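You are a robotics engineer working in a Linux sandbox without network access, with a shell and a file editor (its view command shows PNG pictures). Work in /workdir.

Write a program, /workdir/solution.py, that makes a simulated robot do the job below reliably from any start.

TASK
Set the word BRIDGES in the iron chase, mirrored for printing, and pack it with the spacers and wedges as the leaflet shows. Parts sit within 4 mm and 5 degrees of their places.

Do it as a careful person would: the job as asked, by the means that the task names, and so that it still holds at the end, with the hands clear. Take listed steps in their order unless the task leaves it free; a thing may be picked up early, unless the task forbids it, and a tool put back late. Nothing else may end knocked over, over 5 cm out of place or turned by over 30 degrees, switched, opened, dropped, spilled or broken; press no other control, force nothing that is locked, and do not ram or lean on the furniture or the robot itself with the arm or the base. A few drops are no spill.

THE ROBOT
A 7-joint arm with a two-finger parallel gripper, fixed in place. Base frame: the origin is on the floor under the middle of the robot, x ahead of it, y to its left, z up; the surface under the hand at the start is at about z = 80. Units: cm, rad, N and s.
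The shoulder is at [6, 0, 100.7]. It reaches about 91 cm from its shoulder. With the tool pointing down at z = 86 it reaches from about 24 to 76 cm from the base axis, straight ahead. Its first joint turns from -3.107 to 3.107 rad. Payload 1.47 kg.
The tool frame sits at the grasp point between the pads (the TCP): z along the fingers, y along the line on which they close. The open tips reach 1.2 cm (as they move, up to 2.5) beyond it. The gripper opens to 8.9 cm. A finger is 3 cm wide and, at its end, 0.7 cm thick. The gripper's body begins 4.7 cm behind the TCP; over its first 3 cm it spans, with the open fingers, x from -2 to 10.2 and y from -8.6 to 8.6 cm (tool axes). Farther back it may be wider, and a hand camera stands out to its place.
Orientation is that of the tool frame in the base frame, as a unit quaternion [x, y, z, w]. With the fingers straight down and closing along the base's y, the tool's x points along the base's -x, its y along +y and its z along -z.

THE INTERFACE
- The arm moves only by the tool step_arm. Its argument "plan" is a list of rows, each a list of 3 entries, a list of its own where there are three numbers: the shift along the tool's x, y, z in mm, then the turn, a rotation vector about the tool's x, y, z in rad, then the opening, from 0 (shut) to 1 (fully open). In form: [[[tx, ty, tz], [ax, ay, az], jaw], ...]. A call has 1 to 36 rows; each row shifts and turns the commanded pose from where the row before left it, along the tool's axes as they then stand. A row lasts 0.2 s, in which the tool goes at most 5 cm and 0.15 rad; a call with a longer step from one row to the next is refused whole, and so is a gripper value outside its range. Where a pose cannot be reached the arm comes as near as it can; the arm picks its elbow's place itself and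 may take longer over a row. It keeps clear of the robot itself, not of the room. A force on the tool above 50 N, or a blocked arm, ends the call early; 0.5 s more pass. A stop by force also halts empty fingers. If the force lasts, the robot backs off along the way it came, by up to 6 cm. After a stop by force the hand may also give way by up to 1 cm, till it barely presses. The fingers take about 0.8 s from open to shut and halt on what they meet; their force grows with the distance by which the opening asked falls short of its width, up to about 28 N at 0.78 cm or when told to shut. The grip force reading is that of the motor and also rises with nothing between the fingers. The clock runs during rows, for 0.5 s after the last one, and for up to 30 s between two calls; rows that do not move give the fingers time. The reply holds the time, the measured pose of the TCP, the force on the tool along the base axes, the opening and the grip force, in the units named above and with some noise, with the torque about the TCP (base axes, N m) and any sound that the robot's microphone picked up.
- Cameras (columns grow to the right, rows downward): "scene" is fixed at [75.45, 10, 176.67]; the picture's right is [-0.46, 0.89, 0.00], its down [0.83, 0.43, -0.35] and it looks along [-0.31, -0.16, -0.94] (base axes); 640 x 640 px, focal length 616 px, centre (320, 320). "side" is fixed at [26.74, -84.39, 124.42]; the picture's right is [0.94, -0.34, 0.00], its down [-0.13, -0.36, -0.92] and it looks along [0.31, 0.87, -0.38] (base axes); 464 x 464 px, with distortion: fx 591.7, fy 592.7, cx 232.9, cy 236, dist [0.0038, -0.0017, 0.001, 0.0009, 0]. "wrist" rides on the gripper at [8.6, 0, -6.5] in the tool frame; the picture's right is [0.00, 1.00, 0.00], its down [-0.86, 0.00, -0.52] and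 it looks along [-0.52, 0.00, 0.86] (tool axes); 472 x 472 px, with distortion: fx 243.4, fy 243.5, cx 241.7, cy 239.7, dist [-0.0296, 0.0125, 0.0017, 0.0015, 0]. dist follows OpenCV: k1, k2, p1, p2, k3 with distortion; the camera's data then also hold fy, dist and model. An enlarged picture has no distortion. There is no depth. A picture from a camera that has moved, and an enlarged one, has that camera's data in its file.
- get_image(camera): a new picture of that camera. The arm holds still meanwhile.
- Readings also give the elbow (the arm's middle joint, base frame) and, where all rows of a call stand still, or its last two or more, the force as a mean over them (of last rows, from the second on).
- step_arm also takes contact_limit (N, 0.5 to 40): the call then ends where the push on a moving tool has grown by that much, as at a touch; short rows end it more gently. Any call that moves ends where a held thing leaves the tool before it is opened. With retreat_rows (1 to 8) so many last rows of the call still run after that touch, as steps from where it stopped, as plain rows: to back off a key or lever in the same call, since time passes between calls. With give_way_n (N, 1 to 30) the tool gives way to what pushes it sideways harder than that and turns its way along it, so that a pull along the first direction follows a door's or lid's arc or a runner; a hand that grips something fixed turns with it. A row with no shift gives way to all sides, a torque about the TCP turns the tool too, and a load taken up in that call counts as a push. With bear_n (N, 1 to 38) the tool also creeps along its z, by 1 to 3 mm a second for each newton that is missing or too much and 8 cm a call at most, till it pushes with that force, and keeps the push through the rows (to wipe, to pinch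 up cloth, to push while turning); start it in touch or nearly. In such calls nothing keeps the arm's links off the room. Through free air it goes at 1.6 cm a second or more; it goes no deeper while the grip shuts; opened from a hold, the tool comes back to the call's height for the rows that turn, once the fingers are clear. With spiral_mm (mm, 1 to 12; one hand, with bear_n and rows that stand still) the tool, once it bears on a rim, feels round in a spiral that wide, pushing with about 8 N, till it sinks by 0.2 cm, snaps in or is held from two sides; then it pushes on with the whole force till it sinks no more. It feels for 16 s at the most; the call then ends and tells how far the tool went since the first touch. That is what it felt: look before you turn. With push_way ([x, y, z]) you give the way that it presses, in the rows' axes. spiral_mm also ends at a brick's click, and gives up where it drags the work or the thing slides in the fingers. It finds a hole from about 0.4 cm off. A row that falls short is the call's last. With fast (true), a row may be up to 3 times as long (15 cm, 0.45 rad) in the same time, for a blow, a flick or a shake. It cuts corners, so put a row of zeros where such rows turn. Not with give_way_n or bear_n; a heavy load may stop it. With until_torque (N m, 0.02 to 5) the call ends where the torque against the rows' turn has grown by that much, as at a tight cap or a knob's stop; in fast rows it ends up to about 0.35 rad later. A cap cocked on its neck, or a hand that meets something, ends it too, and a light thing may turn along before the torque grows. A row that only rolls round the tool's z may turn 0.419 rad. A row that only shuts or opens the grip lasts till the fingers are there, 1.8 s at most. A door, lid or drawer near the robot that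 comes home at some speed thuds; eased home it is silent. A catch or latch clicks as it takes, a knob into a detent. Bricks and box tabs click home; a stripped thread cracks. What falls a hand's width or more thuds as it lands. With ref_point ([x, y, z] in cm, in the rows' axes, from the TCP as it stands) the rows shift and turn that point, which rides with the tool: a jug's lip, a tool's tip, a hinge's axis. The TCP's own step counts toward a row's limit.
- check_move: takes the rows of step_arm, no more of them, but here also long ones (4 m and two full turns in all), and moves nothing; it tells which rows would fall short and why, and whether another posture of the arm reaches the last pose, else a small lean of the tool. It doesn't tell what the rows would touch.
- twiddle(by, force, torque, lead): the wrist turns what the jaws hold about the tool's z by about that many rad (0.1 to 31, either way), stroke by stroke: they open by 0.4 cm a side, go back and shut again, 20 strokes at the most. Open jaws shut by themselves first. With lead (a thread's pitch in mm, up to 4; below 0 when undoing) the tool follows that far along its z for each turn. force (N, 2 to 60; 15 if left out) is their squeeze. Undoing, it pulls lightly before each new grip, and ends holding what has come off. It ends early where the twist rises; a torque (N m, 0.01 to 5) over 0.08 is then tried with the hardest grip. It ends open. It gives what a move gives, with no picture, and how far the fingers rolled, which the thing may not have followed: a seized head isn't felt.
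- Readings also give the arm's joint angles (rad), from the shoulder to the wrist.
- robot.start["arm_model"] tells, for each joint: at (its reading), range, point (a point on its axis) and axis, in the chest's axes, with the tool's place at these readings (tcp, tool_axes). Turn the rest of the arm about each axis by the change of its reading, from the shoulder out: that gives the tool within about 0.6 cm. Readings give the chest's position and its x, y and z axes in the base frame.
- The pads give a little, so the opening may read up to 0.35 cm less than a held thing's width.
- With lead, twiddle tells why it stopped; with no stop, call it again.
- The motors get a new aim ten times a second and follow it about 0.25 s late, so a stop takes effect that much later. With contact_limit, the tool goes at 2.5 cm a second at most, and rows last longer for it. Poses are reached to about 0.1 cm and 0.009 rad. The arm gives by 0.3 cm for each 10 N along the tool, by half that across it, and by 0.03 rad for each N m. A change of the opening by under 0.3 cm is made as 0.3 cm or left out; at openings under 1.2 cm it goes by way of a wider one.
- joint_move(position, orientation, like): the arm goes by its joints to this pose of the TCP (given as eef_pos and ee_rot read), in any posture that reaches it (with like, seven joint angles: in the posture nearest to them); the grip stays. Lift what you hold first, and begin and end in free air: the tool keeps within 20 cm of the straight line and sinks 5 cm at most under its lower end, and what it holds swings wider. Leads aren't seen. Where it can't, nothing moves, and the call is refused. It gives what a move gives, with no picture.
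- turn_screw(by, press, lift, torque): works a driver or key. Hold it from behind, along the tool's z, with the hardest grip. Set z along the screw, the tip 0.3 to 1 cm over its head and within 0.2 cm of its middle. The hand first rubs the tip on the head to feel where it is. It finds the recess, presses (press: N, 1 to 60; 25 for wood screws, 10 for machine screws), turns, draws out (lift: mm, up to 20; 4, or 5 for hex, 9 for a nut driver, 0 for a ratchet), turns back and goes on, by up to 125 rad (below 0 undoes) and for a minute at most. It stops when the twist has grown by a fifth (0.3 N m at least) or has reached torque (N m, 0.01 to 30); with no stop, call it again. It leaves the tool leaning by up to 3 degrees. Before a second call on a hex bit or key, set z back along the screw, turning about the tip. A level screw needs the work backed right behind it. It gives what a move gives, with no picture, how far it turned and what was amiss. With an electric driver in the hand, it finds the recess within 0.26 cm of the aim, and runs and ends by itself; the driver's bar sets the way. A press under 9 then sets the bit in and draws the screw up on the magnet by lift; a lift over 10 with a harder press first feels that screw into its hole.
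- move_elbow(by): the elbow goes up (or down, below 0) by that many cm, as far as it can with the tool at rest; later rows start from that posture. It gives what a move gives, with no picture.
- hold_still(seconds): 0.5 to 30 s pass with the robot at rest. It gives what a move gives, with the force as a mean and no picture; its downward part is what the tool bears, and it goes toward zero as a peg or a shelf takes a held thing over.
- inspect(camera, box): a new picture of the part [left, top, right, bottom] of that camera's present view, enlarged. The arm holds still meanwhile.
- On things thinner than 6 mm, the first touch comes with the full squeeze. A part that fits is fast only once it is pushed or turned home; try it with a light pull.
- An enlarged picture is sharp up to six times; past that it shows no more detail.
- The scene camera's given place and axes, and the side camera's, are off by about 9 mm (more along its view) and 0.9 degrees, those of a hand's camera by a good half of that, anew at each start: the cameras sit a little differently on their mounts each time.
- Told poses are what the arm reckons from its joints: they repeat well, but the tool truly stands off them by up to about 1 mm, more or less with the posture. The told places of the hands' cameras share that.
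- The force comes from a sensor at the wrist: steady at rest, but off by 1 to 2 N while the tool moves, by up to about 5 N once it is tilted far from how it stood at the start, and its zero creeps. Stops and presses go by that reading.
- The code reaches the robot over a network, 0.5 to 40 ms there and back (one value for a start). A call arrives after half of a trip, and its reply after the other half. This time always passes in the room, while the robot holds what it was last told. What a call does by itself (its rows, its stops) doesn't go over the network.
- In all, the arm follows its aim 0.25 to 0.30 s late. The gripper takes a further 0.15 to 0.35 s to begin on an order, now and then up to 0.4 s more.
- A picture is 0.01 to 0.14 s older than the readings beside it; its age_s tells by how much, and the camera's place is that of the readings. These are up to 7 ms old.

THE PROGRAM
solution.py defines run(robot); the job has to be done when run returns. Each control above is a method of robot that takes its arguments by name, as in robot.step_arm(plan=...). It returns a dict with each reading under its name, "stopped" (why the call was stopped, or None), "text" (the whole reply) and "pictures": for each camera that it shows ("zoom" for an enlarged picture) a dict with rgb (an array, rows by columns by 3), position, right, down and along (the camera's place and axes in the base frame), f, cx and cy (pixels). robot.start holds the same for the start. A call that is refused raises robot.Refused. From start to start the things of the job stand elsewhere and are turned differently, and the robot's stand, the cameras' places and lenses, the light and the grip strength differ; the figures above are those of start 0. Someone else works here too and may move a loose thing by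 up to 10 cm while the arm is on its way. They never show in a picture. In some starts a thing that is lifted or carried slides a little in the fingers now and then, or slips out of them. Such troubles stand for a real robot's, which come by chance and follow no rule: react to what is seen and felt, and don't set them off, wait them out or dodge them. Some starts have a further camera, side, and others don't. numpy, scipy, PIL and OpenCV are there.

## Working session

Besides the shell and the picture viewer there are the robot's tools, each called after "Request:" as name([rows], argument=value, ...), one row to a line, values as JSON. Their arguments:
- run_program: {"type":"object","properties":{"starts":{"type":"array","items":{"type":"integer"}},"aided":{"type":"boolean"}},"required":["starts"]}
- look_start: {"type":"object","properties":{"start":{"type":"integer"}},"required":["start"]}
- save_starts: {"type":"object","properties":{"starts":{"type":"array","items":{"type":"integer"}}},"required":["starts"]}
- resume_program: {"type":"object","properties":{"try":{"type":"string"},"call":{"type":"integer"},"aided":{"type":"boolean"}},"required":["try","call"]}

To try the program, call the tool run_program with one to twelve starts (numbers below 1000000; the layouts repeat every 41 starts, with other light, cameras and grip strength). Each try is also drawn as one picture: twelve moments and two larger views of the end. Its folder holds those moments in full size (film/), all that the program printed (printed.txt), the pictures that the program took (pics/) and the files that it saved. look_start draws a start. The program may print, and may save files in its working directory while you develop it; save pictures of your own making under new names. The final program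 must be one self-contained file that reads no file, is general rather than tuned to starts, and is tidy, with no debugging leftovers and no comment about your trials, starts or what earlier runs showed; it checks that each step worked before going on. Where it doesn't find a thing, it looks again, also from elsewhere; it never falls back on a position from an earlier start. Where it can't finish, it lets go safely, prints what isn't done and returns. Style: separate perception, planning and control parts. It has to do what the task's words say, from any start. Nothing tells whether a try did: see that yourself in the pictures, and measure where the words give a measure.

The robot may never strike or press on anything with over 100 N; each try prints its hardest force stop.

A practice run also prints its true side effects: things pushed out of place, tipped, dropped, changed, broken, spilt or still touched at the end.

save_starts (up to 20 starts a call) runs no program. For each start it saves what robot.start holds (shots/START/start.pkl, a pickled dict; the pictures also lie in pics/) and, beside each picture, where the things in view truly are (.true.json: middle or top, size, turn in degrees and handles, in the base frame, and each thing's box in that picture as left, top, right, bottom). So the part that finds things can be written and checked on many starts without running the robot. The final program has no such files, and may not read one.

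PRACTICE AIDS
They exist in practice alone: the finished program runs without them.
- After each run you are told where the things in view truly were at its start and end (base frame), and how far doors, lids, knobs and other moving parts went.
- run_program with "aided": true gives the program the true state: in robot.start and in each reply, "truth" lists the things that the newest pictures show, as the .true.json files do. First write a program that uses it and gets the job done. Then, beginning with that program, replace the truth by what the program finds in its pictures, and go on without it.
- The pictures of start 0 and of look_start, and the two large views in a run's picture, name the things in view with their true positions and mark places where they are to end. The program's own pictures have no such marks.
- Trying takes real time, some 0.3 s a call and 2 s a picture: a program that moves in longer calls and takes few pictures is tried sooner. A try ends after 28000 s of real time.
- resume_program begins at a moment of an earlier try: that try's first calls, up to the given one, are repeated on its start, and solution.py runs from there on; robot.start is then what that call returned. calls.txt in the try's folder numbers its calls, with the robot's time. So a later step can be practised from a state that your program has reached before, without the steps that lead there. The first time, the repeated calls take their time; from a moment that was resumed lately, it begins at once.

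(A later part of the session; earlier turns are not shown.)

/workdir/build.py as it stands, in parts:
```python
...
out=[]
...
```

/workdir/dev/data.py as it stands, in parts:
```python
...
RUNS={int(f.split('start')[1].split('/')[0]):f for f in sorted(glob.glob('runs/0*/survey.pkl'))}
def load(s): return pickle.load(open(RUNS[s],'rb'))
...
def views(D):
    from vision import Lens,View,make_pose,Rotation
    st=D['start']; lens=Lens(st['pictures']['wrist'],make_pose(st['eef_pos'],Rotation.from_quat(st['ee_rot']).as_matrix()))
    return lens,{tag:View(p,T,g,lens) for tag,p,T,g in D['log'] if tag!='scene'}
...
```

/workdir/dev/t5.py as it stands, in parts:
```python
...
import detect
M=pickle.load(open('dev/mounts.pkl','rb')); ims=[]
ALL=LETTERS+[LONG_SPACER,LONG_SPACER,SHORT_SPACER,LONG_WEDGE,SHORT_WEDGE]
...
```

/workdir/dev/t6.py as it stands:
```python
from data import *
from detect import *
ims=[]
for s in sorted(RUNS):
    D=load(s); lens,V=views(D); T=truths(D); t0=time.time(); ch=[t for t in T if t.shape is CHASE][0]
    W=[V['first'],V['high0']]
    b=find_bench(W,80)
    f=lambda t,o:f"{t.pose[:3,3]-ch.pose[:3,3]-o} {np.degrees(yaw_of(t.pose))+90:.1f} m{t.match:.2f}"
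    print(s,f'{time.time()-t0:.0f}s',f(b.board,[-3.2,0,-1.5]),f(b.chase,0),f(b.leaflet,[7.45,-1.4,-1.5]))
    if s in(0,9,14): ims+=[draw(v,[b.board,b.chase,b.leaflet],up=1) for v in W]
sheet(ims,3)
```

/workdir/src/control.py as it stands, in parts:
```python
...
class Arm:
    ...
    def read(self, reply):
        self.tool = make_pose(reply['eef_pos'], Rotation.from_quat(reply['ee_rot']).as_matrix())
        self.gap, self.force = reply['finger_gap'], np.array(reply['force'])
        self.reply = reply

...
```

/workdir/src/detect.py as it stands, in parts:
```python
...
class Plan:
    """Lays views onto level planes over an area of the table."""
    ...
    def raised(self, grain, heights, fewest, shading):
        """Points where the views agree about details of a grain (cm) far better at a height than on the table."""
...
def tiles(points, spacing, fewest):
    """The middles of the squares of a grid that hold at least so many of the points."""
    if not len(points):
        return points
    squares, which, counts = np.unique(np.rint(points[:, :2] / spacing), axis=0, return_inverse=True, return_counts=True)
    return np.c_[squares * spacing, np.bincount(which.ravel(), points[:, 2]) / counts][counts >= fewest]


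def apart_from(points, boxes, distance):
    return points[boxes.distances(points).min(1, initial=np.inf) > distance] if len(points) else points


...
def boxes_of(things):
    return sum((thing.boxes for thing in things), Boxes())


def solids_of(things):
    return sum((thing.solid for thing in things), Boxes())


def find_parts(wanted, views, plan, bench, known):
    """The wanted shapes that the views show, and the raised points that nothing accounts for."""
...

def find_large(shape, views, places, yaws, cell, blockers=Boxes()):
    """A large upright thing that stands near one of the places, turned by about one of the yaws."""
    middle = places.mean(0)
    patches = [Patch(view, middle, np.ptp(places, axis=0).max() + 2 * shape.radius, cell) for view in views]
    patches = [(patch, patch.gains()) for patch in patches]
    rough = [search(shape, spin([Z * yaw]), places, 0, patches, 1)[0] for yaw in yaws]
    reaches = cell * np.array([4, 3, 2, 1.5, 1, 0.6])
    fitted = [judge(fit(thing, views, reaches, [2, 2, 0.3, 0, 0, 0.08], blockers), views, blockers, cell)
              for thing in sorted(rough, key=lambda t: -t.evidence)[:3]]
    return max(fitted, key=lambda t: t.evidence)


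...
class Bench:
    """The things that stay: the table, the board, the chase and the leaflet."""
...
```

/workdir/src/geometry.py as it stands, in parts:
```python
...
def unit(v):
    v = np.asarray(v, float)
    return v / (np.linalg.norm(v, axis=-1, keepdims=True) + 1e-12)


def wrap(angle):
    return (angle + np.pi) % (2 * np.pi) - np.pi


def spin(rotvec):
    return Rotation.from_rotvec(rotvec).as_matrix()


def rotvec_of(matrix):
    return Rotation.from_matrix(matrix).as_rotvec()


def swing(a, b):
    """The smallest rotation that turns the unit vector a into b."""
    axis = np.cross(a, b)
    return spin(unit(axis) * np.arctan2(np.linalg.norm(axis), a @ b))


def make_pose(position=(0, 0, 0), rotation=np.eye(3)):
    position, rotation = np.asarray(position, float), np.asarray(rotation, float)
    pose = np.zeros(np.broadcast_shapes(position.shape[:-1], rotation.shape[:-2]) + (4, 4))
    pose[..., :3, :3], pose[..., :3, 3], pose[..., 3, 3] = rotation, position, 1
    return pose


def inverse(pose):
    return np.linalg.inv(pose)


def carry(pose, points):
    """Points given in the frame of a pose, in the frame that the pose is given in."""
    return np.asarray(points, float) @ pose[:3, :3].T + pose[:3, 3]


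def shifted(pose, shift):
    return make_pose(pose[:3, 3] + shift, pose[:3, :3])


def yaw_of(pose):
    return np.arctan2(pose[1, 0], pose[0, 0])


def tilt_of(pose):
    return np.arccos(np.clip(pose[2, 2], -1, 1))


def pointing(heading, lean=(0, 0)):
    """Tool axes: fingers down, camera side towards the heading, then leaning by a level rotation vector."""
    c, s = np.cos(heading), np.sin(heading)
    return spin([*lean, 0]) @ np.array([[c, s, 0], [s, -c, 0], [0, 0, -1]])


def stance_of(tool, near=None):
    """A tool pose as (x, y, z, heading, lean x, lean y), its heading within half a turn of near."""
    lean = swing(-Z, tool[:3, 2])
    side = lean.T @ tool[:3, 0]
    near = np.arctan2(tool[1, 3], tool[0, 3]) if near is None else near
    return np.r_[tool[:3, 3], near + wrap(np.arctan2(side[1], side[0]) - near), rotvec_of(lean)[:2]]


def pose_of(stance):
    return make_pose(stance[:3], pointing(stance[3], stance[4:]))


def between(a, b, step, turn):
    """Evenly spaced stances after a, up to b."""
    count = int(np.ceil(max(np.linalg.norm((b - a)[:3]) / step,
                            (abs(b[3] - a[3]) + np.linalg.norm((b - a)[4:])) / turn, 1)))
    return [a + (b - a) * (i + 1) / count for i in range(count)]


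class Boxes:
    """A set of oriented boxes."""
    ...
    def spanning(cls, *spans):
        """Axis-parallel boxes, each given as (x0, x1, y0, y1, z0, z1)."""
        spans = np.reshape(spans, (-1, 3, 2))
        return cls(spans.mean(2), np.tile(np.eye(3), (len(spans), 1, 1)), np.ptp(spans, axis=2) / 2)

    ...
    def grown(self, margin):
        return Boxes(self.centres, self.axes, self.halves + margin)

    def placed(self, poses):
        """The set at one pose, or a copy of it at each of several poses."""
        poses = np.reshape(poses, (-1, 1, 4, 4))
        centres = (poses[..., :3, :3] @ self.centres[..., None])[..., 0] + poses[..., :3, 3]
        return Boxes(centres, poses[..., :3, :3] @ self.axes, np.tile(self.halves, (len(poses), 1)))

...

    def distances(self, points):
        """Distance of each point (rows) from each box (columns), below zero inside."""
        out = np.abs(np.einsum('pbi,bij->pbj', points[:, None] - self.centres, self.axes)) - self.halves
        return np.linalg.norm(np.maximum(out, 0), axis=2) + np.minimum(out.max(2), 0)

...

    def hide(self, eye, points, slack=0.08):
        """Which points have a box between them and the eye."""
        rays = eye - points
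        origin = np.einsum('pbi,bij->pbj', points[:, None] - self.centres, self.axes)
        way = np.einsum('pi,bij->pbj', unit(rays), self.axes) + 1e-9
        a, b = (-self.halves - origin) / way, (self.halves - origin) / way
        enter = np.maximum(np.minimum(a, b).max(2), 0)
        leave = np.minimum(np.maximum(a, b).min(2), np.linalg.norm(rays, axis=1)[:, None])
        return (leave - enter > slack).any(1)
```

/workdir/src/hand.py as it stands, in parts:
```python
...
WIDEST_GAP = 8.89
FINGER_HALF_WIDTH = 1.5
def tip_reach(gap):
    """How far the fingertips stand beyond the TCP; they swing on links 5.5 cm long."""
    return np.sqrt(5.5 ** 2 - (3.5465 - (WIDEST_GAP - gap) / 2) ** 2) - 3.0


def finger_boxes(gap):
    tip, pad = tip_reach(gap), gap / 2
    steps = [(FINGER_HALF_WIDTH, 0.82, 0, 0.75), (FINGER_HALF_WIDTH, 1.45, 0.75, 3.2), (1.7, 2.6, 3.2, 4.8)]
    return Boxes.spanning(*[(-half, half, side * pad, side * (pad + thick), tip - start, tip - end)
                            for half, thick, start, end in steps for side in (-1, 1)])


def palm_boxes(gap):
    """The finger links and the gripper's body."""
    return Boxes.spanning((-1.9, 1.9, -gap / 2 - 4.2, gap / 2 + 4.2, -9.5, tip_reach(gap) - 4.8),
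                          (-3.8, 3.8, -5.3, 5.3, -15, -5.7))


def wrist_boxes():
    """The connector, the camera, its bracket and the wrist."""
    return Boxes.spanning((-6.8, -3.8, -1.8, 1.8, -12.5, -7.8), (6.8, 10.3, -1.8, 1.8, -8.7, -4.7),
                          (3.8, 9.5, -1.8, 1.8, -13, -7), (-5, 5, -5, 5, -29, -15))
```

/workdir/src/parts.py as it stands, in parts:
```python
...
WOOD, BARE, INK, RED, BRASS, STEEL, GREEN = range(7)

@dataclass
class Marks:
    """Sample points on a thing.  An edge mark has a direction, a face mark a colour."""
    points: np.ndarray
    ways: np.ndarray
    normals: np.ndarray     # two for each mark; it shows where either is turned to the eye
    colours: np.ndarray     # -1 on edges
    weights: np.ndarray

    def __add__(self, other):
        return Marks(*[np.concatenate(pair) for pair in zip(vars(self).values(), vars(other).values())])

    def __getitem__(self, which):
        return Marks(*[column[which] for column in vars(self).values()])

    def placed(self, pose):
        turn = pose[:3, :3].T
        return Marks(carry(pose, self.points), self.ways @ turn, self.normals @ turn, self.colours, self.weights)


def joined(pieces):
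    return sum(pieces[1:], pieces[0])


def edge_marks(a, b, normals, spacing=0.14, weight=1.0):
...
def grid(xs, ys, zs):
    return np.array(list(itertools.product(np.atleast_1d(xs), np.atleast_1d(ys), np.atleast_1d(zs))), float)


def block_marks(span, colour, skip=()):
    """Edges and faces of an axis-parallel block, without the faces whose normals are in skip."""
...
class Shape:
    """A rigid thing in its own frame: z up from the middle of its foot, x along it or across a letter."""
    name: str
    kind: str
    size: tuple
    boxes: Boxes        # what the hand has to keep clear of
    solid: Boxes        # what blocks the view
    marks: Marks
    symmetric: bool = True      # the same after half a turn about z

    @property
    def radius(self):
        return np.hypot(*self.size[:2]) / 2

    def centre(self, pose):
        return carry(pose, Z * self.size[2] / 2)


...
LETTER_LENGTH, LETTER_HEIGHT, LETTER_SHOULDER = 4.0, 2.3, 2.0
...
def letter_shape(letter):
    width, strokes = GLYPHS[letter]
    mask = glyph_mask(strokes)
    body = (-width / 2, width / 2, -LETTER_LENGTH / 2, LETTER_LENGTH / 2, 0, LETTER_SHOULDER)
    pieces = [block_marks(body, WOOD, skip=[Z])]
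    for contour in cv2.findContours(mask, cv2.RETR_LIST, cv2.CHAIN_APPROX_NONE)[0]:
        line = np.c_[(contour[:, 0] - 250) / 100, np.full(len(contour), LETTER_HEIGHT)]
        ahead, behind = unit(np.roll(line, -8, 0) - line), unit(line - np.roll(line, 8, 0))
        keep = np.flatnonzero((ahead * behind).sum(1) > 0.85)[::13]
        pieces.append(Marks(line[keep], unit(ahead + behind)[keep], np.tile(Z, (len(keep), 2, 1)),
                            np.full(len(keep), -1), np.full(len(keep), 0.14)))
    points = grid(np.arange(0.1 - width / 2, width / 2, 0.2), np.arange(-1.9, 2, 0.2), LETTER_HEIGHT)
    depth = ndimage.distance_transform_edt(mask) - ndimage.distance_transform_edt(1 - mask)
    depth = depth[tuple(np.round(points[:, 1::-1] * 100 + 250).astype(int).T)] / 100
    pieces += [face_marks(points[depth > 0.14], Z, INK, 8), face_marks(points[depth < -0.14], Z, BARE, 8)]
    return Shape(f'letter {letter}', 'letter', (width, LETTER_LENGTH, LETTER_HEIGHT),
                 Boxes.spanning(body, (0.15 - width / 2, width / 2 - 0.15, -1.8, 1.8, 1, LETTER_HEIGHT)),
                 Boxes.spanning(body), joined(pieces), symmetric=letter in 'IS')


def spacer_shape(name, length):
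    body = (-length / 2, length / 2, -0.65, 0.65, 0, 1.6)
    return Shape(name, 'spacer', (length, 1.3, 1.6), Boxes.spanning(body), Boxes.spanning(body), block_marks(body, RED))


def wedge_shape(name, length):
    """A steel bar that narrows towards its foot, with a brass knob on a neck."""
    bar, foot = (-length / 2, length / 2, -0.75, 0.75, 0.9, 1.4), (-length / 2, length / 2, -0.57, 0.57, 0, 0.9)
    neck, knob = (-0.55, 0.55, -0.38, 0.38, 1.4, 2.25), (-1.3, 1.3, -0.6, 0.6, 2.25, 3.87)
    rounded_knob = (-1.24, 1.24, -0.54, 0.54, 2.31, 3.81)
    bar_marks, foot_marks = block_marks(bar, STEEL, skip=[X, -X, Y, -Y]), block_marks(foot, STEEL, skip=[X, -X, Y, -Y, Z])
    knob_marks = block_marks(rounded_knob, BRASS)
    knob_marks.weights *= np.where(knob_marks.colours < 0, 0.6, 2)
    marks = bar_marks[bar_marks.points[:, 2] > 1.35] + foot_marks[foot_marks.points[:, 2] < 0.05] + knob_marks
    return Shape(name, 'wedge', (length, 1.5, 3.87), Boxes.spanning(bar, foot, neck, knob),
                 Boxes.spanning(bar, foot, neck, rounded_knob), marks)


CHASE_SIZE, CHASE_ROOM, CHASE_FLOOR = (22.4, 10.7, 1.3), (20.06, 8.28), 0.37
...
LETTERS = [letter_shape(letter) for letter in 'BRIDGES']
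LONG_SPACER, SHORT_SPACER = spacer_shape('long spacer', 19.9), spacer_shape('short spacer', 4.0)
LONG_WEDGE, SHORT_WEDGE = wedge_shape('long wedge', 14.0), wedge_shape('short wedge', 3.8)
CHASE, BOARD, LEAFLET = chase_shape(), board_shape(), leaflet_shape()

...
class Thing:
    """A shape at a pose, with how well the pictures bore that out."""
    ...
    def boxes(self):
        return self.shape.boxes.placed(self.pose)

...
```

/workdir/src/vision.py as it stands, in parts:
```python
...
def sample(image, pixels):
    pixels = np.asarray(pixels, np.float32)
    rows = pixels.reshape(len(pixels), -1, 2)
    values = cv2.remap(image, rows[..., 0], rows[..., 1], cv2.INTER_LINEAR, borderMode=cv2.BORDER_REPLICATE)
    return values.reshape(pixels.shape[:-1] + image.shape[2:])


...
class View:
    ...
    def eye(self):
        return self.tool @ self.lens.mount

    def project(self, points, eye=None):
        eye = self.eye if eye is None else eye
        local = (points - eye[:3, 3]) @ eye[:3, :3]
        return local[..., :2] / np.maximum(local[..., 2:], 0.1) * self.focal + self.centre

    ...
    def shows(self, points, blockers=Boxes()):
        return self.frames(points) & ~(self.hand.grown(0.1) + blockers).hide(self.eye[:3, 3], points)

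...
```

```bash
cd /workdir
python3 - <<'E'
p='/workdir/src/parts.py'; s=open(p).read()
s=s.replace("""    symmetric: bool = True      # the same after half a turn about z
""","""    handle: tuple = ()          # the span of the block that the fingers may pinch
    symmetric: bool = True      # the same after half a turn about z
""")
s=s.replace("joined(pieces), symmetric=letter in 'IS')","joined(pieces), body, symmetric=letter in 'IS')")
s=s.replace("""    return Shape(name, 'spacer', (length, 1.3, 1.6), Boxes.spanning(body), Boxes.spanning(body), block_marks(body, RED))""","""    boxes = Boxes.spanning(body)
    return Shape(name, 'spacer', (length, 1.3, 1.6), boxes, boxes, block_marks(body, RED), body)""")
s=s.replace("Boxes.spanning(bar, foot, neck, rounded_knob), marks)","Boxes.spanning(bar, foot, neck, rounded_knob), marks, knob)")
s=s.replace("""    @property
    def centre(self):
        return self.shape.centre(self.pose)
""","""    def adopt(self, other):
        vars(self).update(vars(other))

    def turned(self):
        \"\"\"The thing after half a turn about its own z.\"\"\"
        return Thing(self.shape, self.pose @ make_pose(rotation=spin(Z * np.pi)))

    @property
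    def centre(self):
        return self.shape.centre(self.pose)
""")
s=s.replace("CHASE, BOARD, LEAFLET =","PARTS = [*LETTERS, LONG_SPACER, LONG_SPACER, SHORT_SPACER, LONG_WEDGE, SHORT_WEDGE]\nCHASE, BOARD, LEAFLET =")
open(p,'w').write(s)
p='/workdir/src/hand.py'; s=open(p).read()
s=s.rstrip('\n')+'''


def hand_boxes(gap):
    return finger_boxes(gap) + palm_boxes(gap) + wrist_boxes()
'''
open(p,'w').write(s)
p='/workdir/src/geometry.py'; s=open(p).read()
s=s.replace('''def yaw_of(''','''def turned_about(pose, point, rotvec):
    rotation = spin(rotvec)
    return make_pose(point - rotation @ point, rotation) @ pose


def yaw_of(''')
s=s.replace('''    def distances(self''','''    def lowest(self):
        return (self.centres[:, 2] - (np.abs(self.axes[:, 2]) * self.halves).sum(1)).min()

    def distances(self''')
s=s.replace('''    def hide(self''','''    def clearances(self, poses, other, most):
        """The set's clearance from the other set at each of several poses."""
        return self.placed(poses).gaps(other, most).reshape(-1, len(self)).min(1, initial=most)

    def hide(self''')
open(p,'w').write(s)
p='/workdir/src/detect.py'; s=open(p).read()
s=s.replace('''def find_large(''','''def find_clutter(views, bench, parts):
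    """Boxes round whatever else stands tall near the board."""
    plan = Plan(views, bench.chase.centre, (28, 58), bench.table, bench.leaflet.solid)
    points = plan.raised(0.25, np.arange(0.5, 13, 0.5), 4, 0.3)
    points = apart_from(points[points[:, 2] > bench.table + 3], bench.leaflet.boxes, 2.5)
    known = boxes_of(parts + [bench.chase]).distances(points * [1, 1, 0] + Z * (bench.table + 2))
    tops = tiles(points[known.min(1, initial=np.inf) > 3], 2, 30)
    return Boxes.spanning(*[(x - 2.2, x + 2.2, y - 2.2, y + 2.2, bench.table, z + 2) for x, y, z in tops])


def find_large(''')
s=s.rstrip('\n')+'''


@dataclass
class Scene:
    """What is believed to stand where."""
    bench: Bench = None
    parts: list = field(default_factory=list)
    clutter: Boxes = Boxes()
    litter: np.ndarray = field(default_factory=lambda: np.zeros((0, 3)))    # raised points that are no known thing

    def others(self, part):
        return [other for other in self.parts if other is not part]

    def obstacles(self, but=None):
        return self.clutter + (self.bench.boxes + boxes_of(self.others(but)) if self.bench else Boxes())

    def blockers(self, but=None):
        return self.bench.solid + solids_of(self.others(but)) if self.bench else Boxes()

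    def in_chase(self, part, margin=0.0):
        offset = carry(inverse(self.bench.chase.pose), part.centre)
        return (np.abs(offset[:2]) < np.array(CHASE_ROOM) / 2 + margin).all()
'''
open(p,'w').write(s)
E
cat > src/planning.py <<'E'
from detect import *
# ======================================================================================
# Planning
# ======================================================================================

SHOULDER, LONGEST_REACH, WIDEST_HEADING = np.array([6.0, 0.0, 100.7]), 61.0, 2.6
JOINT = 0.02    # the gap that is aimed at between neighbours in the chase


@dataclass(eq=False)
class Slot:
    """A part's place in the chase and its way in, both in the chase's frame (x to the right, y away)."""
    name: str
    shape: Shape
    place: np.ndarray
    entry: tuple = (0, 0)       # where it is lowered, from its place
    dip: float = 0.3            # how far over the floor its lowest edge is while it slides
    slide: tuple = (0, 0, 0)    # the way in which it slides up to its neighbour
    tilt: float = 0.0           # how far its leading end hangs down till then
    drop: float = 0.0           # how far over the floor it is let go

    def error(self, part, chase):
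        """How a part is shifted and turned from its place."""
        variants = [part, part.turned()] if part.shape.symmetric else [part]
        turns = [rotvec_of((inverse(chase.pose) @ v.pose)[:3, :3] @ self.place[:3, :3].T) for v in variants]
        return carry(inverse(chase.pose), part.centre) - self.shape.centre(self.place), min(turns, key=np.linalg.norm)


def layout():
    """The slots in the leaflet's order.  The word runs from right to left, as its print is its mirror image."""
    right, far = np.array(CHASE_ROOM) / 2
    spacer, wedge = LONG_SPACER.size[1], LONG_WEDGE.size[1]
    row = far - spacer - LETTER_LENGTH / 2 - 2 * JOINT
    beside, endwise = {'entry': (-0.6, -1.2), 'slide': X}, {'dip': 0.45, 'slide': X, 'tilt': 0.05}

    def place(x, y, yaw=0.0):
        return make_pose((x, y, CHASE_FLOOR), spin(Z * yaw))

    slots, edge = [Slot('far spacer', LONG_SPACER, place(0, far - spacer / 2 - JOINT), (-0.5, -1.8), **endwise)], right
    for letter in LETTERS:
        edge -= JOINT + letter.size[0]
        slots.append(Slot(letter.name, letter, place(edge + letter.size[0] / 2, row), **beside))
    near = row - (LETTER_LENGTH + spacer) / 2 - JOINT
    return slots + [
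        Slot('short spacer', SHORT_SPACER, place(edge - JOINT - spacer / 2, row, np.pi / 2), **beside),
        Slot('near spacer', LONG_SPACER, place(0, near), (-0.5, -1.3), drop=0.45, **endwise),
        Slot('long wedge', LONG_WEDGE, place(0, wedge / 2 - far + 3 * JOINT)),
        Slot('short wedge', SHORT_WEDGE, place(wedge / 2 - right + 4 * JOINT, row, np.pi / 2), (0, 0.45), 1.25, -Y, 0.2)]


def assign(slots, scene):
    """For each slot the nearest part of its shape that no earlier slot has taken, or None."""
    free, chosen = list(scene.parts), {}
    for slot in slots:
        chosen[slot] = min((part for part in free if part.shape is slot.shape), default=None,
                           key=lambda part: np.linalg.norm(slot.error(part, scene.bench.chase)[0]))
        free = [part for part in free if part is not chosen[slot]]
    return chosen


def strain(tools):
    """How far the arm has to stretch for tool poses, less what it can; infinite where the wrist cannot roll so far."""
    fingers, side, place = tools[..., :3, 2], tools[..., :3, 0], tools[..., :3, 3]
    arm = place - 24.7 * fingers - SHOULDER
    along = (arm * fingers).sum(-1)
    stretch = np.hypot(along, np.linalg.norm(arm - along[..., None] * fingers, axis=-1) - 7.6) - LONGEST_REACH
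    level = side[..., :2] + fingers[..., :2] * (side[..., 2] / (1 - fingers[..., 2] + 1e-9))[..., None]
    roll = wrap(np.arctan2(level[..., 1], level[..., 0]) - np.arctan2(place[..., 1], place[..., 0]))
    return np.where(np.abs(roll) < WIDEST_HEADING, stretch, np.inf)


def lean_of(tools):
    return np.arccos(np.clip(-tools[..., 2, 2], -1, 1))


def routes(start, goal, body, obstacles, level):
    """Free ways between two stances, shortest first.  On a long way the body keeps over a level."""
    def via(stance, height, back):
        rise = max(height - body.placed(pose_of(stance)).lowest(), 0)
        return stance + np.r_[-np.clip(stance[0] - 38, 0, back), 0, rise, 0, 0, 0]

    def margin(stance):
        return min(body.clearances(pose_of(stance), obstacles, 1.0)[0] - 0.05, 0.8)

    def free(a, b, least):
        tools = np.array([pose_of(s) for s in between(a, b, 1.2, 0.08)])
        return (strain(tools) < 1.5).all() and body.clearances(tools, obstacles, 1.0).min() > least

    first, last = margin(start), margin(goal)
    if np.linalg.norm((goal - start) * [1, 1, 0, 10, 10, 10]) < 6 and free(start, goal, min(first, last)):
        yield [goal]
    for rise, back in sorted(itertools.product((0, 2.5, 6, 12, 20, 27), (0, 6, 13, 22)), key=sum):
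        a, b = via(start, level + rise, back), via(goal, level + rise, back)
        if free(start, a, first) and free(b, goal, last) and free(a, b, 0.75):
            yield [a, b, goal]


def viewpoints(point, way, distance, headings, mount, now, body, obstacles, blockers):
    """Stances from which the camera sees a point along about a way, the best first."""
    outward, tools, costs = unit([*point[:2], 0]), [], []
    for give, extra, heading, angle in itertools.product((0, 0.1, 0.2, 0.35, 0.55, 0.8), (0, 2, 5, 10, 16), headings,
                                                         (0.25, 0.42)):
        ray, upright = unit(unit(way) + give * outward), pointing(heading)
        axes = swing(upright @ [-np.sin(angle), 0, np.cos(angle)], ray) @ upright
        tools.append(make_pose(point - (distance + extra) * ray - axes @ mount[:3, 3], axes))
        costs.append(6 * give + 0.15 * extra + 0.4 * abs(heading - now[3]) + lean_of(tools[-1]) + 3 * angle)
    tools, costs = np.array(tools), np.array(costs)
    usable = (strain(tools) < 0) & (np.hypot(*tools[:, :2, 3].T) > 28) & (lean_of(tools) < 0.9)
    for tool in tools[usable][np.argsort(costs[usable])]:
        if body.clearances(tool, obstacles, 2)[0] > 1.5 and not blockers.hide(carry(tool, mount[:3, 3]), point[None])[0]:
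            yield stance_of(tool)


@dataclass
class Grip:
    hold: np.ndarray        # the tool's pose in the part's frame
    width: float
    opening: float = 0.0
    merit: float = 0.0


def hold_at(tip, closing, fingers, width):
    """The tool pose that has the middle of the fingertips at tip."""
    return make_pose(tip - fingers * tip_reach(width), np.array([np.cross(closing, fingers), closing, fingers]).T)


def way_out(tools):
    """The steepest way up that keeps the pads in their planes."""
    closing = tools[..., :3, 1]
    return unit(Z - closing * closing[..., 2:])


def workable(part, holds, width, merits, scene):
    """Those of the holds, all of one width, that the hand can take where the part lies."""
    tools = part.pose @ holds
    keep = (strain(tools) < 0) & (lean_of(tools) < 1.1)
    holds, tools, merits = holds[keep], tools[keep], merits[keep]
    obstacles, grips = scene.obstacles(part), []
    above = tools + make_pose(1.5 * way_out(tools)) - np.eye(4)
    pinching = finger_boxes(width).clearances(tools, obstacles, 0.45)
    body = (palm_boxes(width + 1.2) + wrist_boxes()).clearances(tools, obstacles + part.boxes, 1.5)
    for play in (0.6, 0.3):
        fingers = finger_boxes(width + 2 * play)
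        room = np.min([pinching, fingers.clearances(tools, obstacles, 0.45), fingers.clearances(above, obstacles, 0.45)], 0)
        total = merits + 5 * np.minimum(room, play) + body - lean_of(tools) - 0.3 * np.maximum(strain(tools) + 3, 0)
        grips += [Grip(holds[i], width, width + 2 * play, total[i]) for i in np.flatnonzero((room > 0.1) & (body > 0.4))]
    return grips


def setting_grips(part, slot, scene):
    """Grips with which a part goes straight into its slot, the best first.

    The fingertips stay over the chase's wall.  Beside a neighbour, the part juts out of the fingers towards it.
    """
    turn, shape = slot.place[:3, :3].T, part.shape
    across, along = np.abs(turn.T @ np.ptp(np.reshape(shape.handle, (3, 2)), axis=1))[:2]
    if shape.kind == 'wedge':
        options = [(Y, along, 0, 2.6)] + [(X, across, 0, 2.6)] * (shape is SHORT_WEDGE)
    elif shape is LONG_SPACER:
        options = [(Y, along, offset, 0.9) for offset in (0, -2, 2, -4, 4)]
    else:
        options = [(Y, along, across / 2 - 0.25 - FINGER_HALF_WIDTH, 1.15 if shape.kind == 'letter' else 1.08)]
    grips = []
    for (closing, width, offset, height), sign in itertools.product(options, (1, -1)):
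        hold = hold_at(turn @ [offset, 0, height], sign * turn @ closing, -Z, width)
        tool = scene.bench.chase.pose @ slot.place @ hold
        room = (palm_boxes(width + 0.5) + wrist_boxes()).clearances(tool, scene.obstacles(part), 1)[0]
        if room > 0.5 and strain(tool) < 0:
            holds = np.array([hold, Thing(shape, np.eye(4)).turned().pose @ hold][:1 + shape.symmetric])
            rolls = [abs(stance_of(part.pose @ h)[3] - stance_of(tool)[3]) for h in holds]
            grips += workable(part, holds, width, room - 0.25 * abs(offset) - 0.1 * np.array(rolls), scene)
    return sorted(grips, key=lambda grip: -grip.merit)


def loose_grips(part, scene):
    """All grips on a part where it lies: across any pair of faces, leaning along the pads by any angle."""
    span = np.reshape(part.shape.handle, (3, 2))
    middle, sizes, grips = span.mean(1), np.ptp(span, axis=1), []
    for axis in range(2 if part.shape.kind != 'spacer' else 3):
        closing, width = np.eye(3)[axis], sizes[axis]
        if width > WIDEST_GAP - 2 or abs(part.pose[2, axis]) > 0.75:
            continue
        face = grid(*[0 if i == axis else np.arange(0.05, size, 0.1) - size / 2 for i, size in enumerate(sizes)])
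        offsets = np.arange(-3, 4) * max(0.4, (sizes.max() / 2 - 3) / 3)
        holds, merits = [], []
        for fingers in spin(closing * np.radians(np.arange(0, 360, 7.5))[:, None]) @ (Y if axis == 2 else -Z):
            if part.pose[2, :3] @ fingers < -0.45:
                side = np.cross(closing, fingers)
                for offset in offsets:
                    covered = (face @ fingers)[np.abs(face @ side - offset) < FINGER_HALF_WIDTH]
                    for depth in covered.min() + np.arange(0.5, 2.3, 0.25) if len(covered) else ():
                        area = 0.01 * (covered < depth).sum()
                        if area > 0.5:
                            tip = middle + offset * side + depth * fingers
                            holds += [hold_at(tip, sign * closing, fingers, width) for sign in (1, -1)]
                            merits += [1.5 * np.log(min(area, 2.5)) - 0.25 * abs(offset)] * 2
        holds, merits = np.reshape(holds, (-1, 4, 4)), np.array(merits)
        clear = finger_boxes(width + 0.1).clearances(holds, part.shape.boxes, 0.1) > 0
        grips += workable(part, holds[clear], width, merits[clear], scene)
    return sorted(grips, key=lambda grip: -grip.merit)


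def attitudes_for(part):
    """The attitudes in which to put a part down, each with its worth: upright, on a side, or as it lies."""
    up = part.pose[2, :3]
    resting = np.eye(3)[np.argmax(np.abs(up))] * np.sign(up[np.argmax(np.abs(up))])
    ups = [(Z, 20)] + [(-Z, 20)] * (part.shape.kind == 'spacer')
    if resting[2] < -0.5:
        ups += [(way, 10) for way in (X, -X, Y, -Y)]
    elif resting[2] < 0.5:
        ups.append((resting, 0))
    return [(swing(way, Z) if way[2] > -0.5 else spin(X * np.pi), worth) for way, worth in ups]


def landings(part, grips):
    """Grips, each with a pose over the origin in which it can let the part go on a level top, the best first."""
    shape, found, cache = part.shape, [], {}
    steepest = 0.18 if min(shape.size[:2]) < 0.6 * shape.size[2] else 0.31
    for grip in grips:
        key = (*np.round(grip.hold[:3, 1], 2), grip.opening)
        if key not in cache:
            poses, worths = [], []
            for (attitude, worth), slant in itertools.product(attitudes_for(part), (0, 0.09, -0.09, 0.17, -0.17, 0.3, -0.3)):
                if abs(slant) < steepest and (shape.radius < 3 or not slant or abs(grip.hold[0, 1]) > 0.9):
                    pose = make_pose(rotation=attitude @ spin(slant * grip.hold[:3, 1]))
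                    poses.append(shifted(pose, -Z * shape.boxes.placed(pose).lowest() - shape.centre(pose) * [1, 1, 0]))
                    worths.append(worth - 6 * abs(slant))
            corners = [boxes.corners().reshape(-1, 3) for boxes in (
                finger_boxes(grip.width) + finger_boxes(grip.opening), palm_boxes(grip.opening) + wrist_boxes())]
            cache[key] = np.array(poses), np.array(worths), corners
        poses, worths, corners = cache[key]
        tools = poses @ grip.hold
        fingers, body = ((points @ tools[:, 2, :3].T).min(0) + tools[:, 2, 3] for points in corners)
        totals = grip.merit + worths + 5 * np.minimum(fingers, 0.4) + np.minimum(body, 1.2) - lean_of(tools)
        found += [(totals[i], grip, poses[i]) for i in np.flatnonzero((fingers > 0.12) & (body > 0.4) & (lean_of(tools) < 1.15))]
    return [(grip, pose) for _, grip, pose in sorted(found, key=lambda row: -row[0])]


def rests(part, grip, landing, scene):
    """Poses like the landing on free spots of the board, or of the table just before it, the best first."""
    board = scene.bench.board
    spots = np.concatenate([grid(np.arange(-30, 31, 2.5), np.arange(-7, 8, 2), BOARD.size[2]),
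                            grid(np.arange(-28, 29, 4), -14.5, 0)])
    turns = spin(Z * np.arange(12)[:, None] * np.pi / 6)
    poses = (board.pose @ make_pose(spots[:, None], turns) @ landing).reshape(-1, 4, 4)
    corners = part.shape.boxes.placed(inverse(board.pose) @ poses).corners().reshape(len(poses), -1, 3)
    on_board = corners[..., 2].min(1) > BOARD.size[2] / 2
    borne = np.where(on_board, (np.abs(corners[..., :2]) < np.array(BOARD.size[:2]) / 2 - 0.3).all(axis=(1, 2)),
                     corners[..., 1].min(1) > -17.5)
    tools = poses @ grip.hold
    upright = make_pose(poses[:, :3, 3] + 3.5 * Z, pointing(0))
    keep = borne & (strain(tools) < -1) & (strain(upright) < -3)
    poses, tools, on_board = poses[keep], tools[keep], on_board[keep]
    obstacles = scene.obstacles(part)
    footprint = Boxes.spanning(np.c_[np.transpose([f(part.shape.boxes.placed(landing).corners(), axis=(0, 1))
                                                   for f in (np.min, np.max)])])
    room = footprint.clearances(poses @ inverse(landing) @ make_pose(0.01 * Z), boxes_of(
        scene.others(part) + [scene.bench.chase]) + scene.clutter + scene.bench.leaflet.boxes.grown(4), 4.0)
    wrists = tools[:, :3, 3] - 24.7 * tools[:, :3, 2]
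    costs = (0.03 * np.linalg.norm(poses[:, :2, 3] - part.centre[:2], axis=1) - room + 1.5 * ~on_board
             + 0.1 * np.abs(np.hypot(*wrists[:, :2].T) - 52) + 0.2 * np.abs(wrap(np.arctan2(tools[:, 1, 0], tools[:, 0, 0]))))
    hand = hand_boxes(grip.opening)
    for i in [i for i in np.argsort(costs) if room[i] > 1.6][:300]:
        littered = not on_board[i] and (part.shape.boxes.placed(poses[i]).distances(scene.litter) < 2).sum() > 20
        gaps = hand.placed(tools[i]).gaps(obstacles, 1)
        if not littered and gaps[:6].min() > 0.1 and gaps[6:].min() > 0.35:
            yield poses[i]


def staging_grips(part, scene):
    """Grips with which a part can be put down on a free spot, upright if possible, the best first."""
    tried = []
    for grip, landing in landings(part, loose_grips(part, scene)):
        if not any(np.allclose(landing @ grip.hold * [1, 1, 1, 0], other, atol=0.05) for other in tried):
            tried.append(landing @ grip.hold * [1, 1, 1, 0])
            if next(rests(part, grip, landing, scene), None) is not None:
                yield grip
            if len(tried) > 25:
                return
E
cat > dev/scenes.py <<'E'
from data import *
from planning import *
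M=pickle.load(open('dev/mounts.pkl','rb')); out={}
for s in sorted(RUNS):
    D=load(s); lens,V=views(D); lens.mount,cp=M[s]; S=[v for k,v in V.items() if k[0] in 's']
    w=np.median(np.concatenate([sample(v.rgb,v.project(P)) for v in S for P in [carry(cp,grid([-6,0,6],[-2,2],.4))] if v.shows(P).all()]),0); lens.white=np.float32(w/w.mean())
    bench=Bench(Thing(CHASE,cp),Thing(BOARD,shifted(cp,[-3.2,0,-1.5])),Thing(LEAFLET,shifted(cp,[7.45,-1.4,-1.5])))
    F,rest=find_parts(PARTS,S,Plan(S,cp[:3,3]-[2,0,0],(26,52),bench.table,bench.leaflet.solid),bench,[])
    out[s]=(cp,[(PARTS.index(f.shape),f.pose) for f in F],rest)
pickle.dump(out,open('dev/scenes.pkl','wb'))
E
python3 dev/scenes.py
cat > dev/t7.py <<'E'
from data import *
from planning import *
def scene_of(s):
    cp,F,rest=pickle.load(open('dev/scenes.pkl','rb'))[s]
    bench=Bench(Thing(CHASE,cp),Thing(BOARD,shifted(cp,[-3.2,0,-1.5])),Thing(LEAFLET,shifted(cp,[7.45,-1.4,-1.5])))
    return Scene(bench,[Thing(PARTS[i],p if PARTS[i].kind!='spacer' or p[2,2]>-.5 else p@make_pose([0,0,1.6],spin(X*np.pi))) for i,p in F],Boxes(),rest)
if __name__=='__main__':
  for s in sorted(RUNS):
    sc=scene_of(s); slots=layout(); o=f'{s}:'
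    for sl in slots:
        p=assign(slots,sc)[sl]
        for k in range(3):
            t0=time.time(); g=setting_grips(p,sl,sc)
            if g: o+=f" {g[0].merit:.1f}"+('n' if g[0].opening-g[0].width<1 else ''); p.pose=sc.bench.chase.pose@sl.place; break
            g=next(staging_grips(p,sc),None)
            if g is None: o+=f'\n   {sl.name} STUCK {p.centre}'; p.pose=sc.bench.chase.pose@sl.place; break
            l=landings(p,[g])[0][1]; r=next(rests(p,g,l,sc)); d=np.degrees
            o+=f"\n   {sl.name} at {p.centre} tilt {d(tilt_of(p.pose)):.0f} w{g.width:.1f} m{g.merit:.1f} lean {d(lean_of(p.pose@g.hold)):.0f}>{d(lean_of(r@g.hold)):.0f} rest {r[:3,3]} tilt {d(tilt_of(r)):.0f} {time.time()-t0:.1f}s"
            up=r[2,:3]; a=np.argmax(abs(up)); R=swing(r[:3,a]*np.sign(up[a]),Z)@r[:3,:3]; lo=p.shape.boxes.placed(r).lowest(); p.pose=make_pose(r[:3,3],R); p.pose=shifted(p.pose,Z*(lo-p.boxes.lowest()))
            if p.shape.kind=='spacer' and p.pose[2,2]<-.5: p.pose=p.pose@make_pose([0,0,1.6],spin(X*np.pi))
    print(o)
E
python3 dev/t7.py
```

```text
0: 4.7 4.6 4.2 4.5
   letter D at [41.52 24.49 81.24] tilt 1 w2.8 m5.1 lean 1>0 rest [47.03 20.91 81.56] tilt 0 0.7s 4.3 4.7 4.3 4.5
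   short spacer at [ 48.88 -23.46  82.28] tilt 1 w1.3 m5.1 lean 1>0 rest [ 47.01 -26.59  81.56] tilt 0 0.8s 4.5 4.7 4.7 4.6
2: 4.6 4.6 4.4 4.3 3.9 4.4
   letter E at [72.22 23.32 81.1 ] tilt 1 w2.2 m4.1 lean 8>8 rest [52.09 18.48 81.47] tilt 0 0.3s 4.6 4.5 4.4 4.7 4.7 4.7
4: 4.7 4.6 4.5 4.4 4.3 4.7
   letter E at [67.67 16.14 81.17] tilt 0 w2.2 m4.8 lean 7>8 rest [47.04 10.96 81.52] tilt 0 0.5s 4.6
   letter S at [ 65.44 -38.54  81.95] tilt 27 w2.4 m4.4 lean 18>45 rest [ 49.1  -39.04  81.52] tilt 0 0.3s 4.6 4.3 4.7 4.7 4.6
8:
   far spacer at [ 70.62 -32.74  82.26] tilt 1 w1.3 m3.1 lean 15>15 rest [ 49.58 -25.04  79.94] tilt 0 0.2s 4.8 4.5
   letter R at [78.43 18.07 81.02] tilt 1 w2.7 m4.0 lean 24>23 rest [57.08 13.46 81.44] tilt 0 0.2s 4.5 4.4 4.3 4.4 4.4
   letter S at [ 58.32 -46.02  81.18] tilt 89 w4.0 m4.4 lean 16>15 rest [ 58.09 -28.46  82.64] tilt 90 0.2s
   letter S at [ 59.08 -29.04  82.64] tilt 90 w4.0 m3.9 lean 7>65 rest [ 58.79 -29.21  81.79] tilt 17 0.2s 4.5 4.4 3.4 4.7 4.6
9: 4.7 3.0n
   letter R STUCK [74.4  26.22 81.1 ] 4.4 4.1 4.4 4.5 4.6
   short spacer at [ 47.64 -33.34  80.61] tilt 87 w4.0 m1.4 lean 57>13 rest [ 51.97 -26.34  81.68] tilt 17 0.6s 4.4 4.7 4.7 4.6
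10: 4.7 4.4
   letter R at [62.29 23.91 81.  ] tilt 1 w2.7 m3.7 lean 16>15 rest [48.05 25.87 81.48] tilt 0 0.7s 4.5 4.4 3.7 4.7 4.4
   letter S at [ 37.85 -36.45  81.1 ] tilt 89 w4.0 m3.5 lean 29>55 rest [ 44.02 -29.19  81.59] tilt 5 0.5s 4.5 4.4 4.7 4.7 4.6
11:
   far spacer at [ 70.62 -27.81  82.29] tilt 0 w1.3 m3.8 lean 15>15 rest [49.62 -8.11 80.  ] tilt 0 0.2s 4.8 4.5
   letter R at [69.75 28.47 82.69] tilt 1 w2.7 m4.9 lean 15>15 rest [57.12 23.38 81.5 ] tilt 0 0.5s 4.7 4.4 4.3 4.5
   letter E at [76.24 20.48 81.11] tilt 0 w4.0 m4.4 lean 23>23 rest [59.12 18.38 81.5 ] tilt 0 0.3s 4.4 4.6 4.4 4.6 4.7 4.6
13: 4.7 4.3 4.3 4.5
   letter D at [41.33 29.55 81.32] tilt 88 w4.0 m4.1 lean 50>28 rest [51.14 23.21 81.75] tilt 10 0.5s 4.3 4.7 3.4 4.5 4.4 4.7 4.7 4.6
14: 4.7 4.6
   letter R at [68.07 23.3  81.12] tilt 1 w2.7 m4.9 lean 7>8 rest [47.05 23.42 81.45] tilt 0 0.5s 4.5 4.4
   letter D at [50.27 32.37 81.78] tilt 34 w4.0 m4.8 lean 19>15 rest [51.05 25.92 81.45] tilt 0 0.3s 4.5 4.7 4.5 4.5 4.4 4.6 4.7 4.6
17: 4.7 4.6 3.4 4.3 4.1 4.4 4.6 4.5 4.4 4.7 4.7 4.6
19: 4.2 4.4
   letter R at [68.78 10.99 81.01] tilt 0 w2.7 m4.8 lean 15>15 rest [51.07 13.4  81.43] tilt 0 0.5s 4.5 4.3
   letter D at [50.49 23.12 81.38] tilt 89 w4.0 m4.1 lean 52>28 rest [50.97 16.07 81.67] tilt 10 0.5s 4.6 4.7 4.4 4.1 4.4 4.6 4.7 4.6
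```

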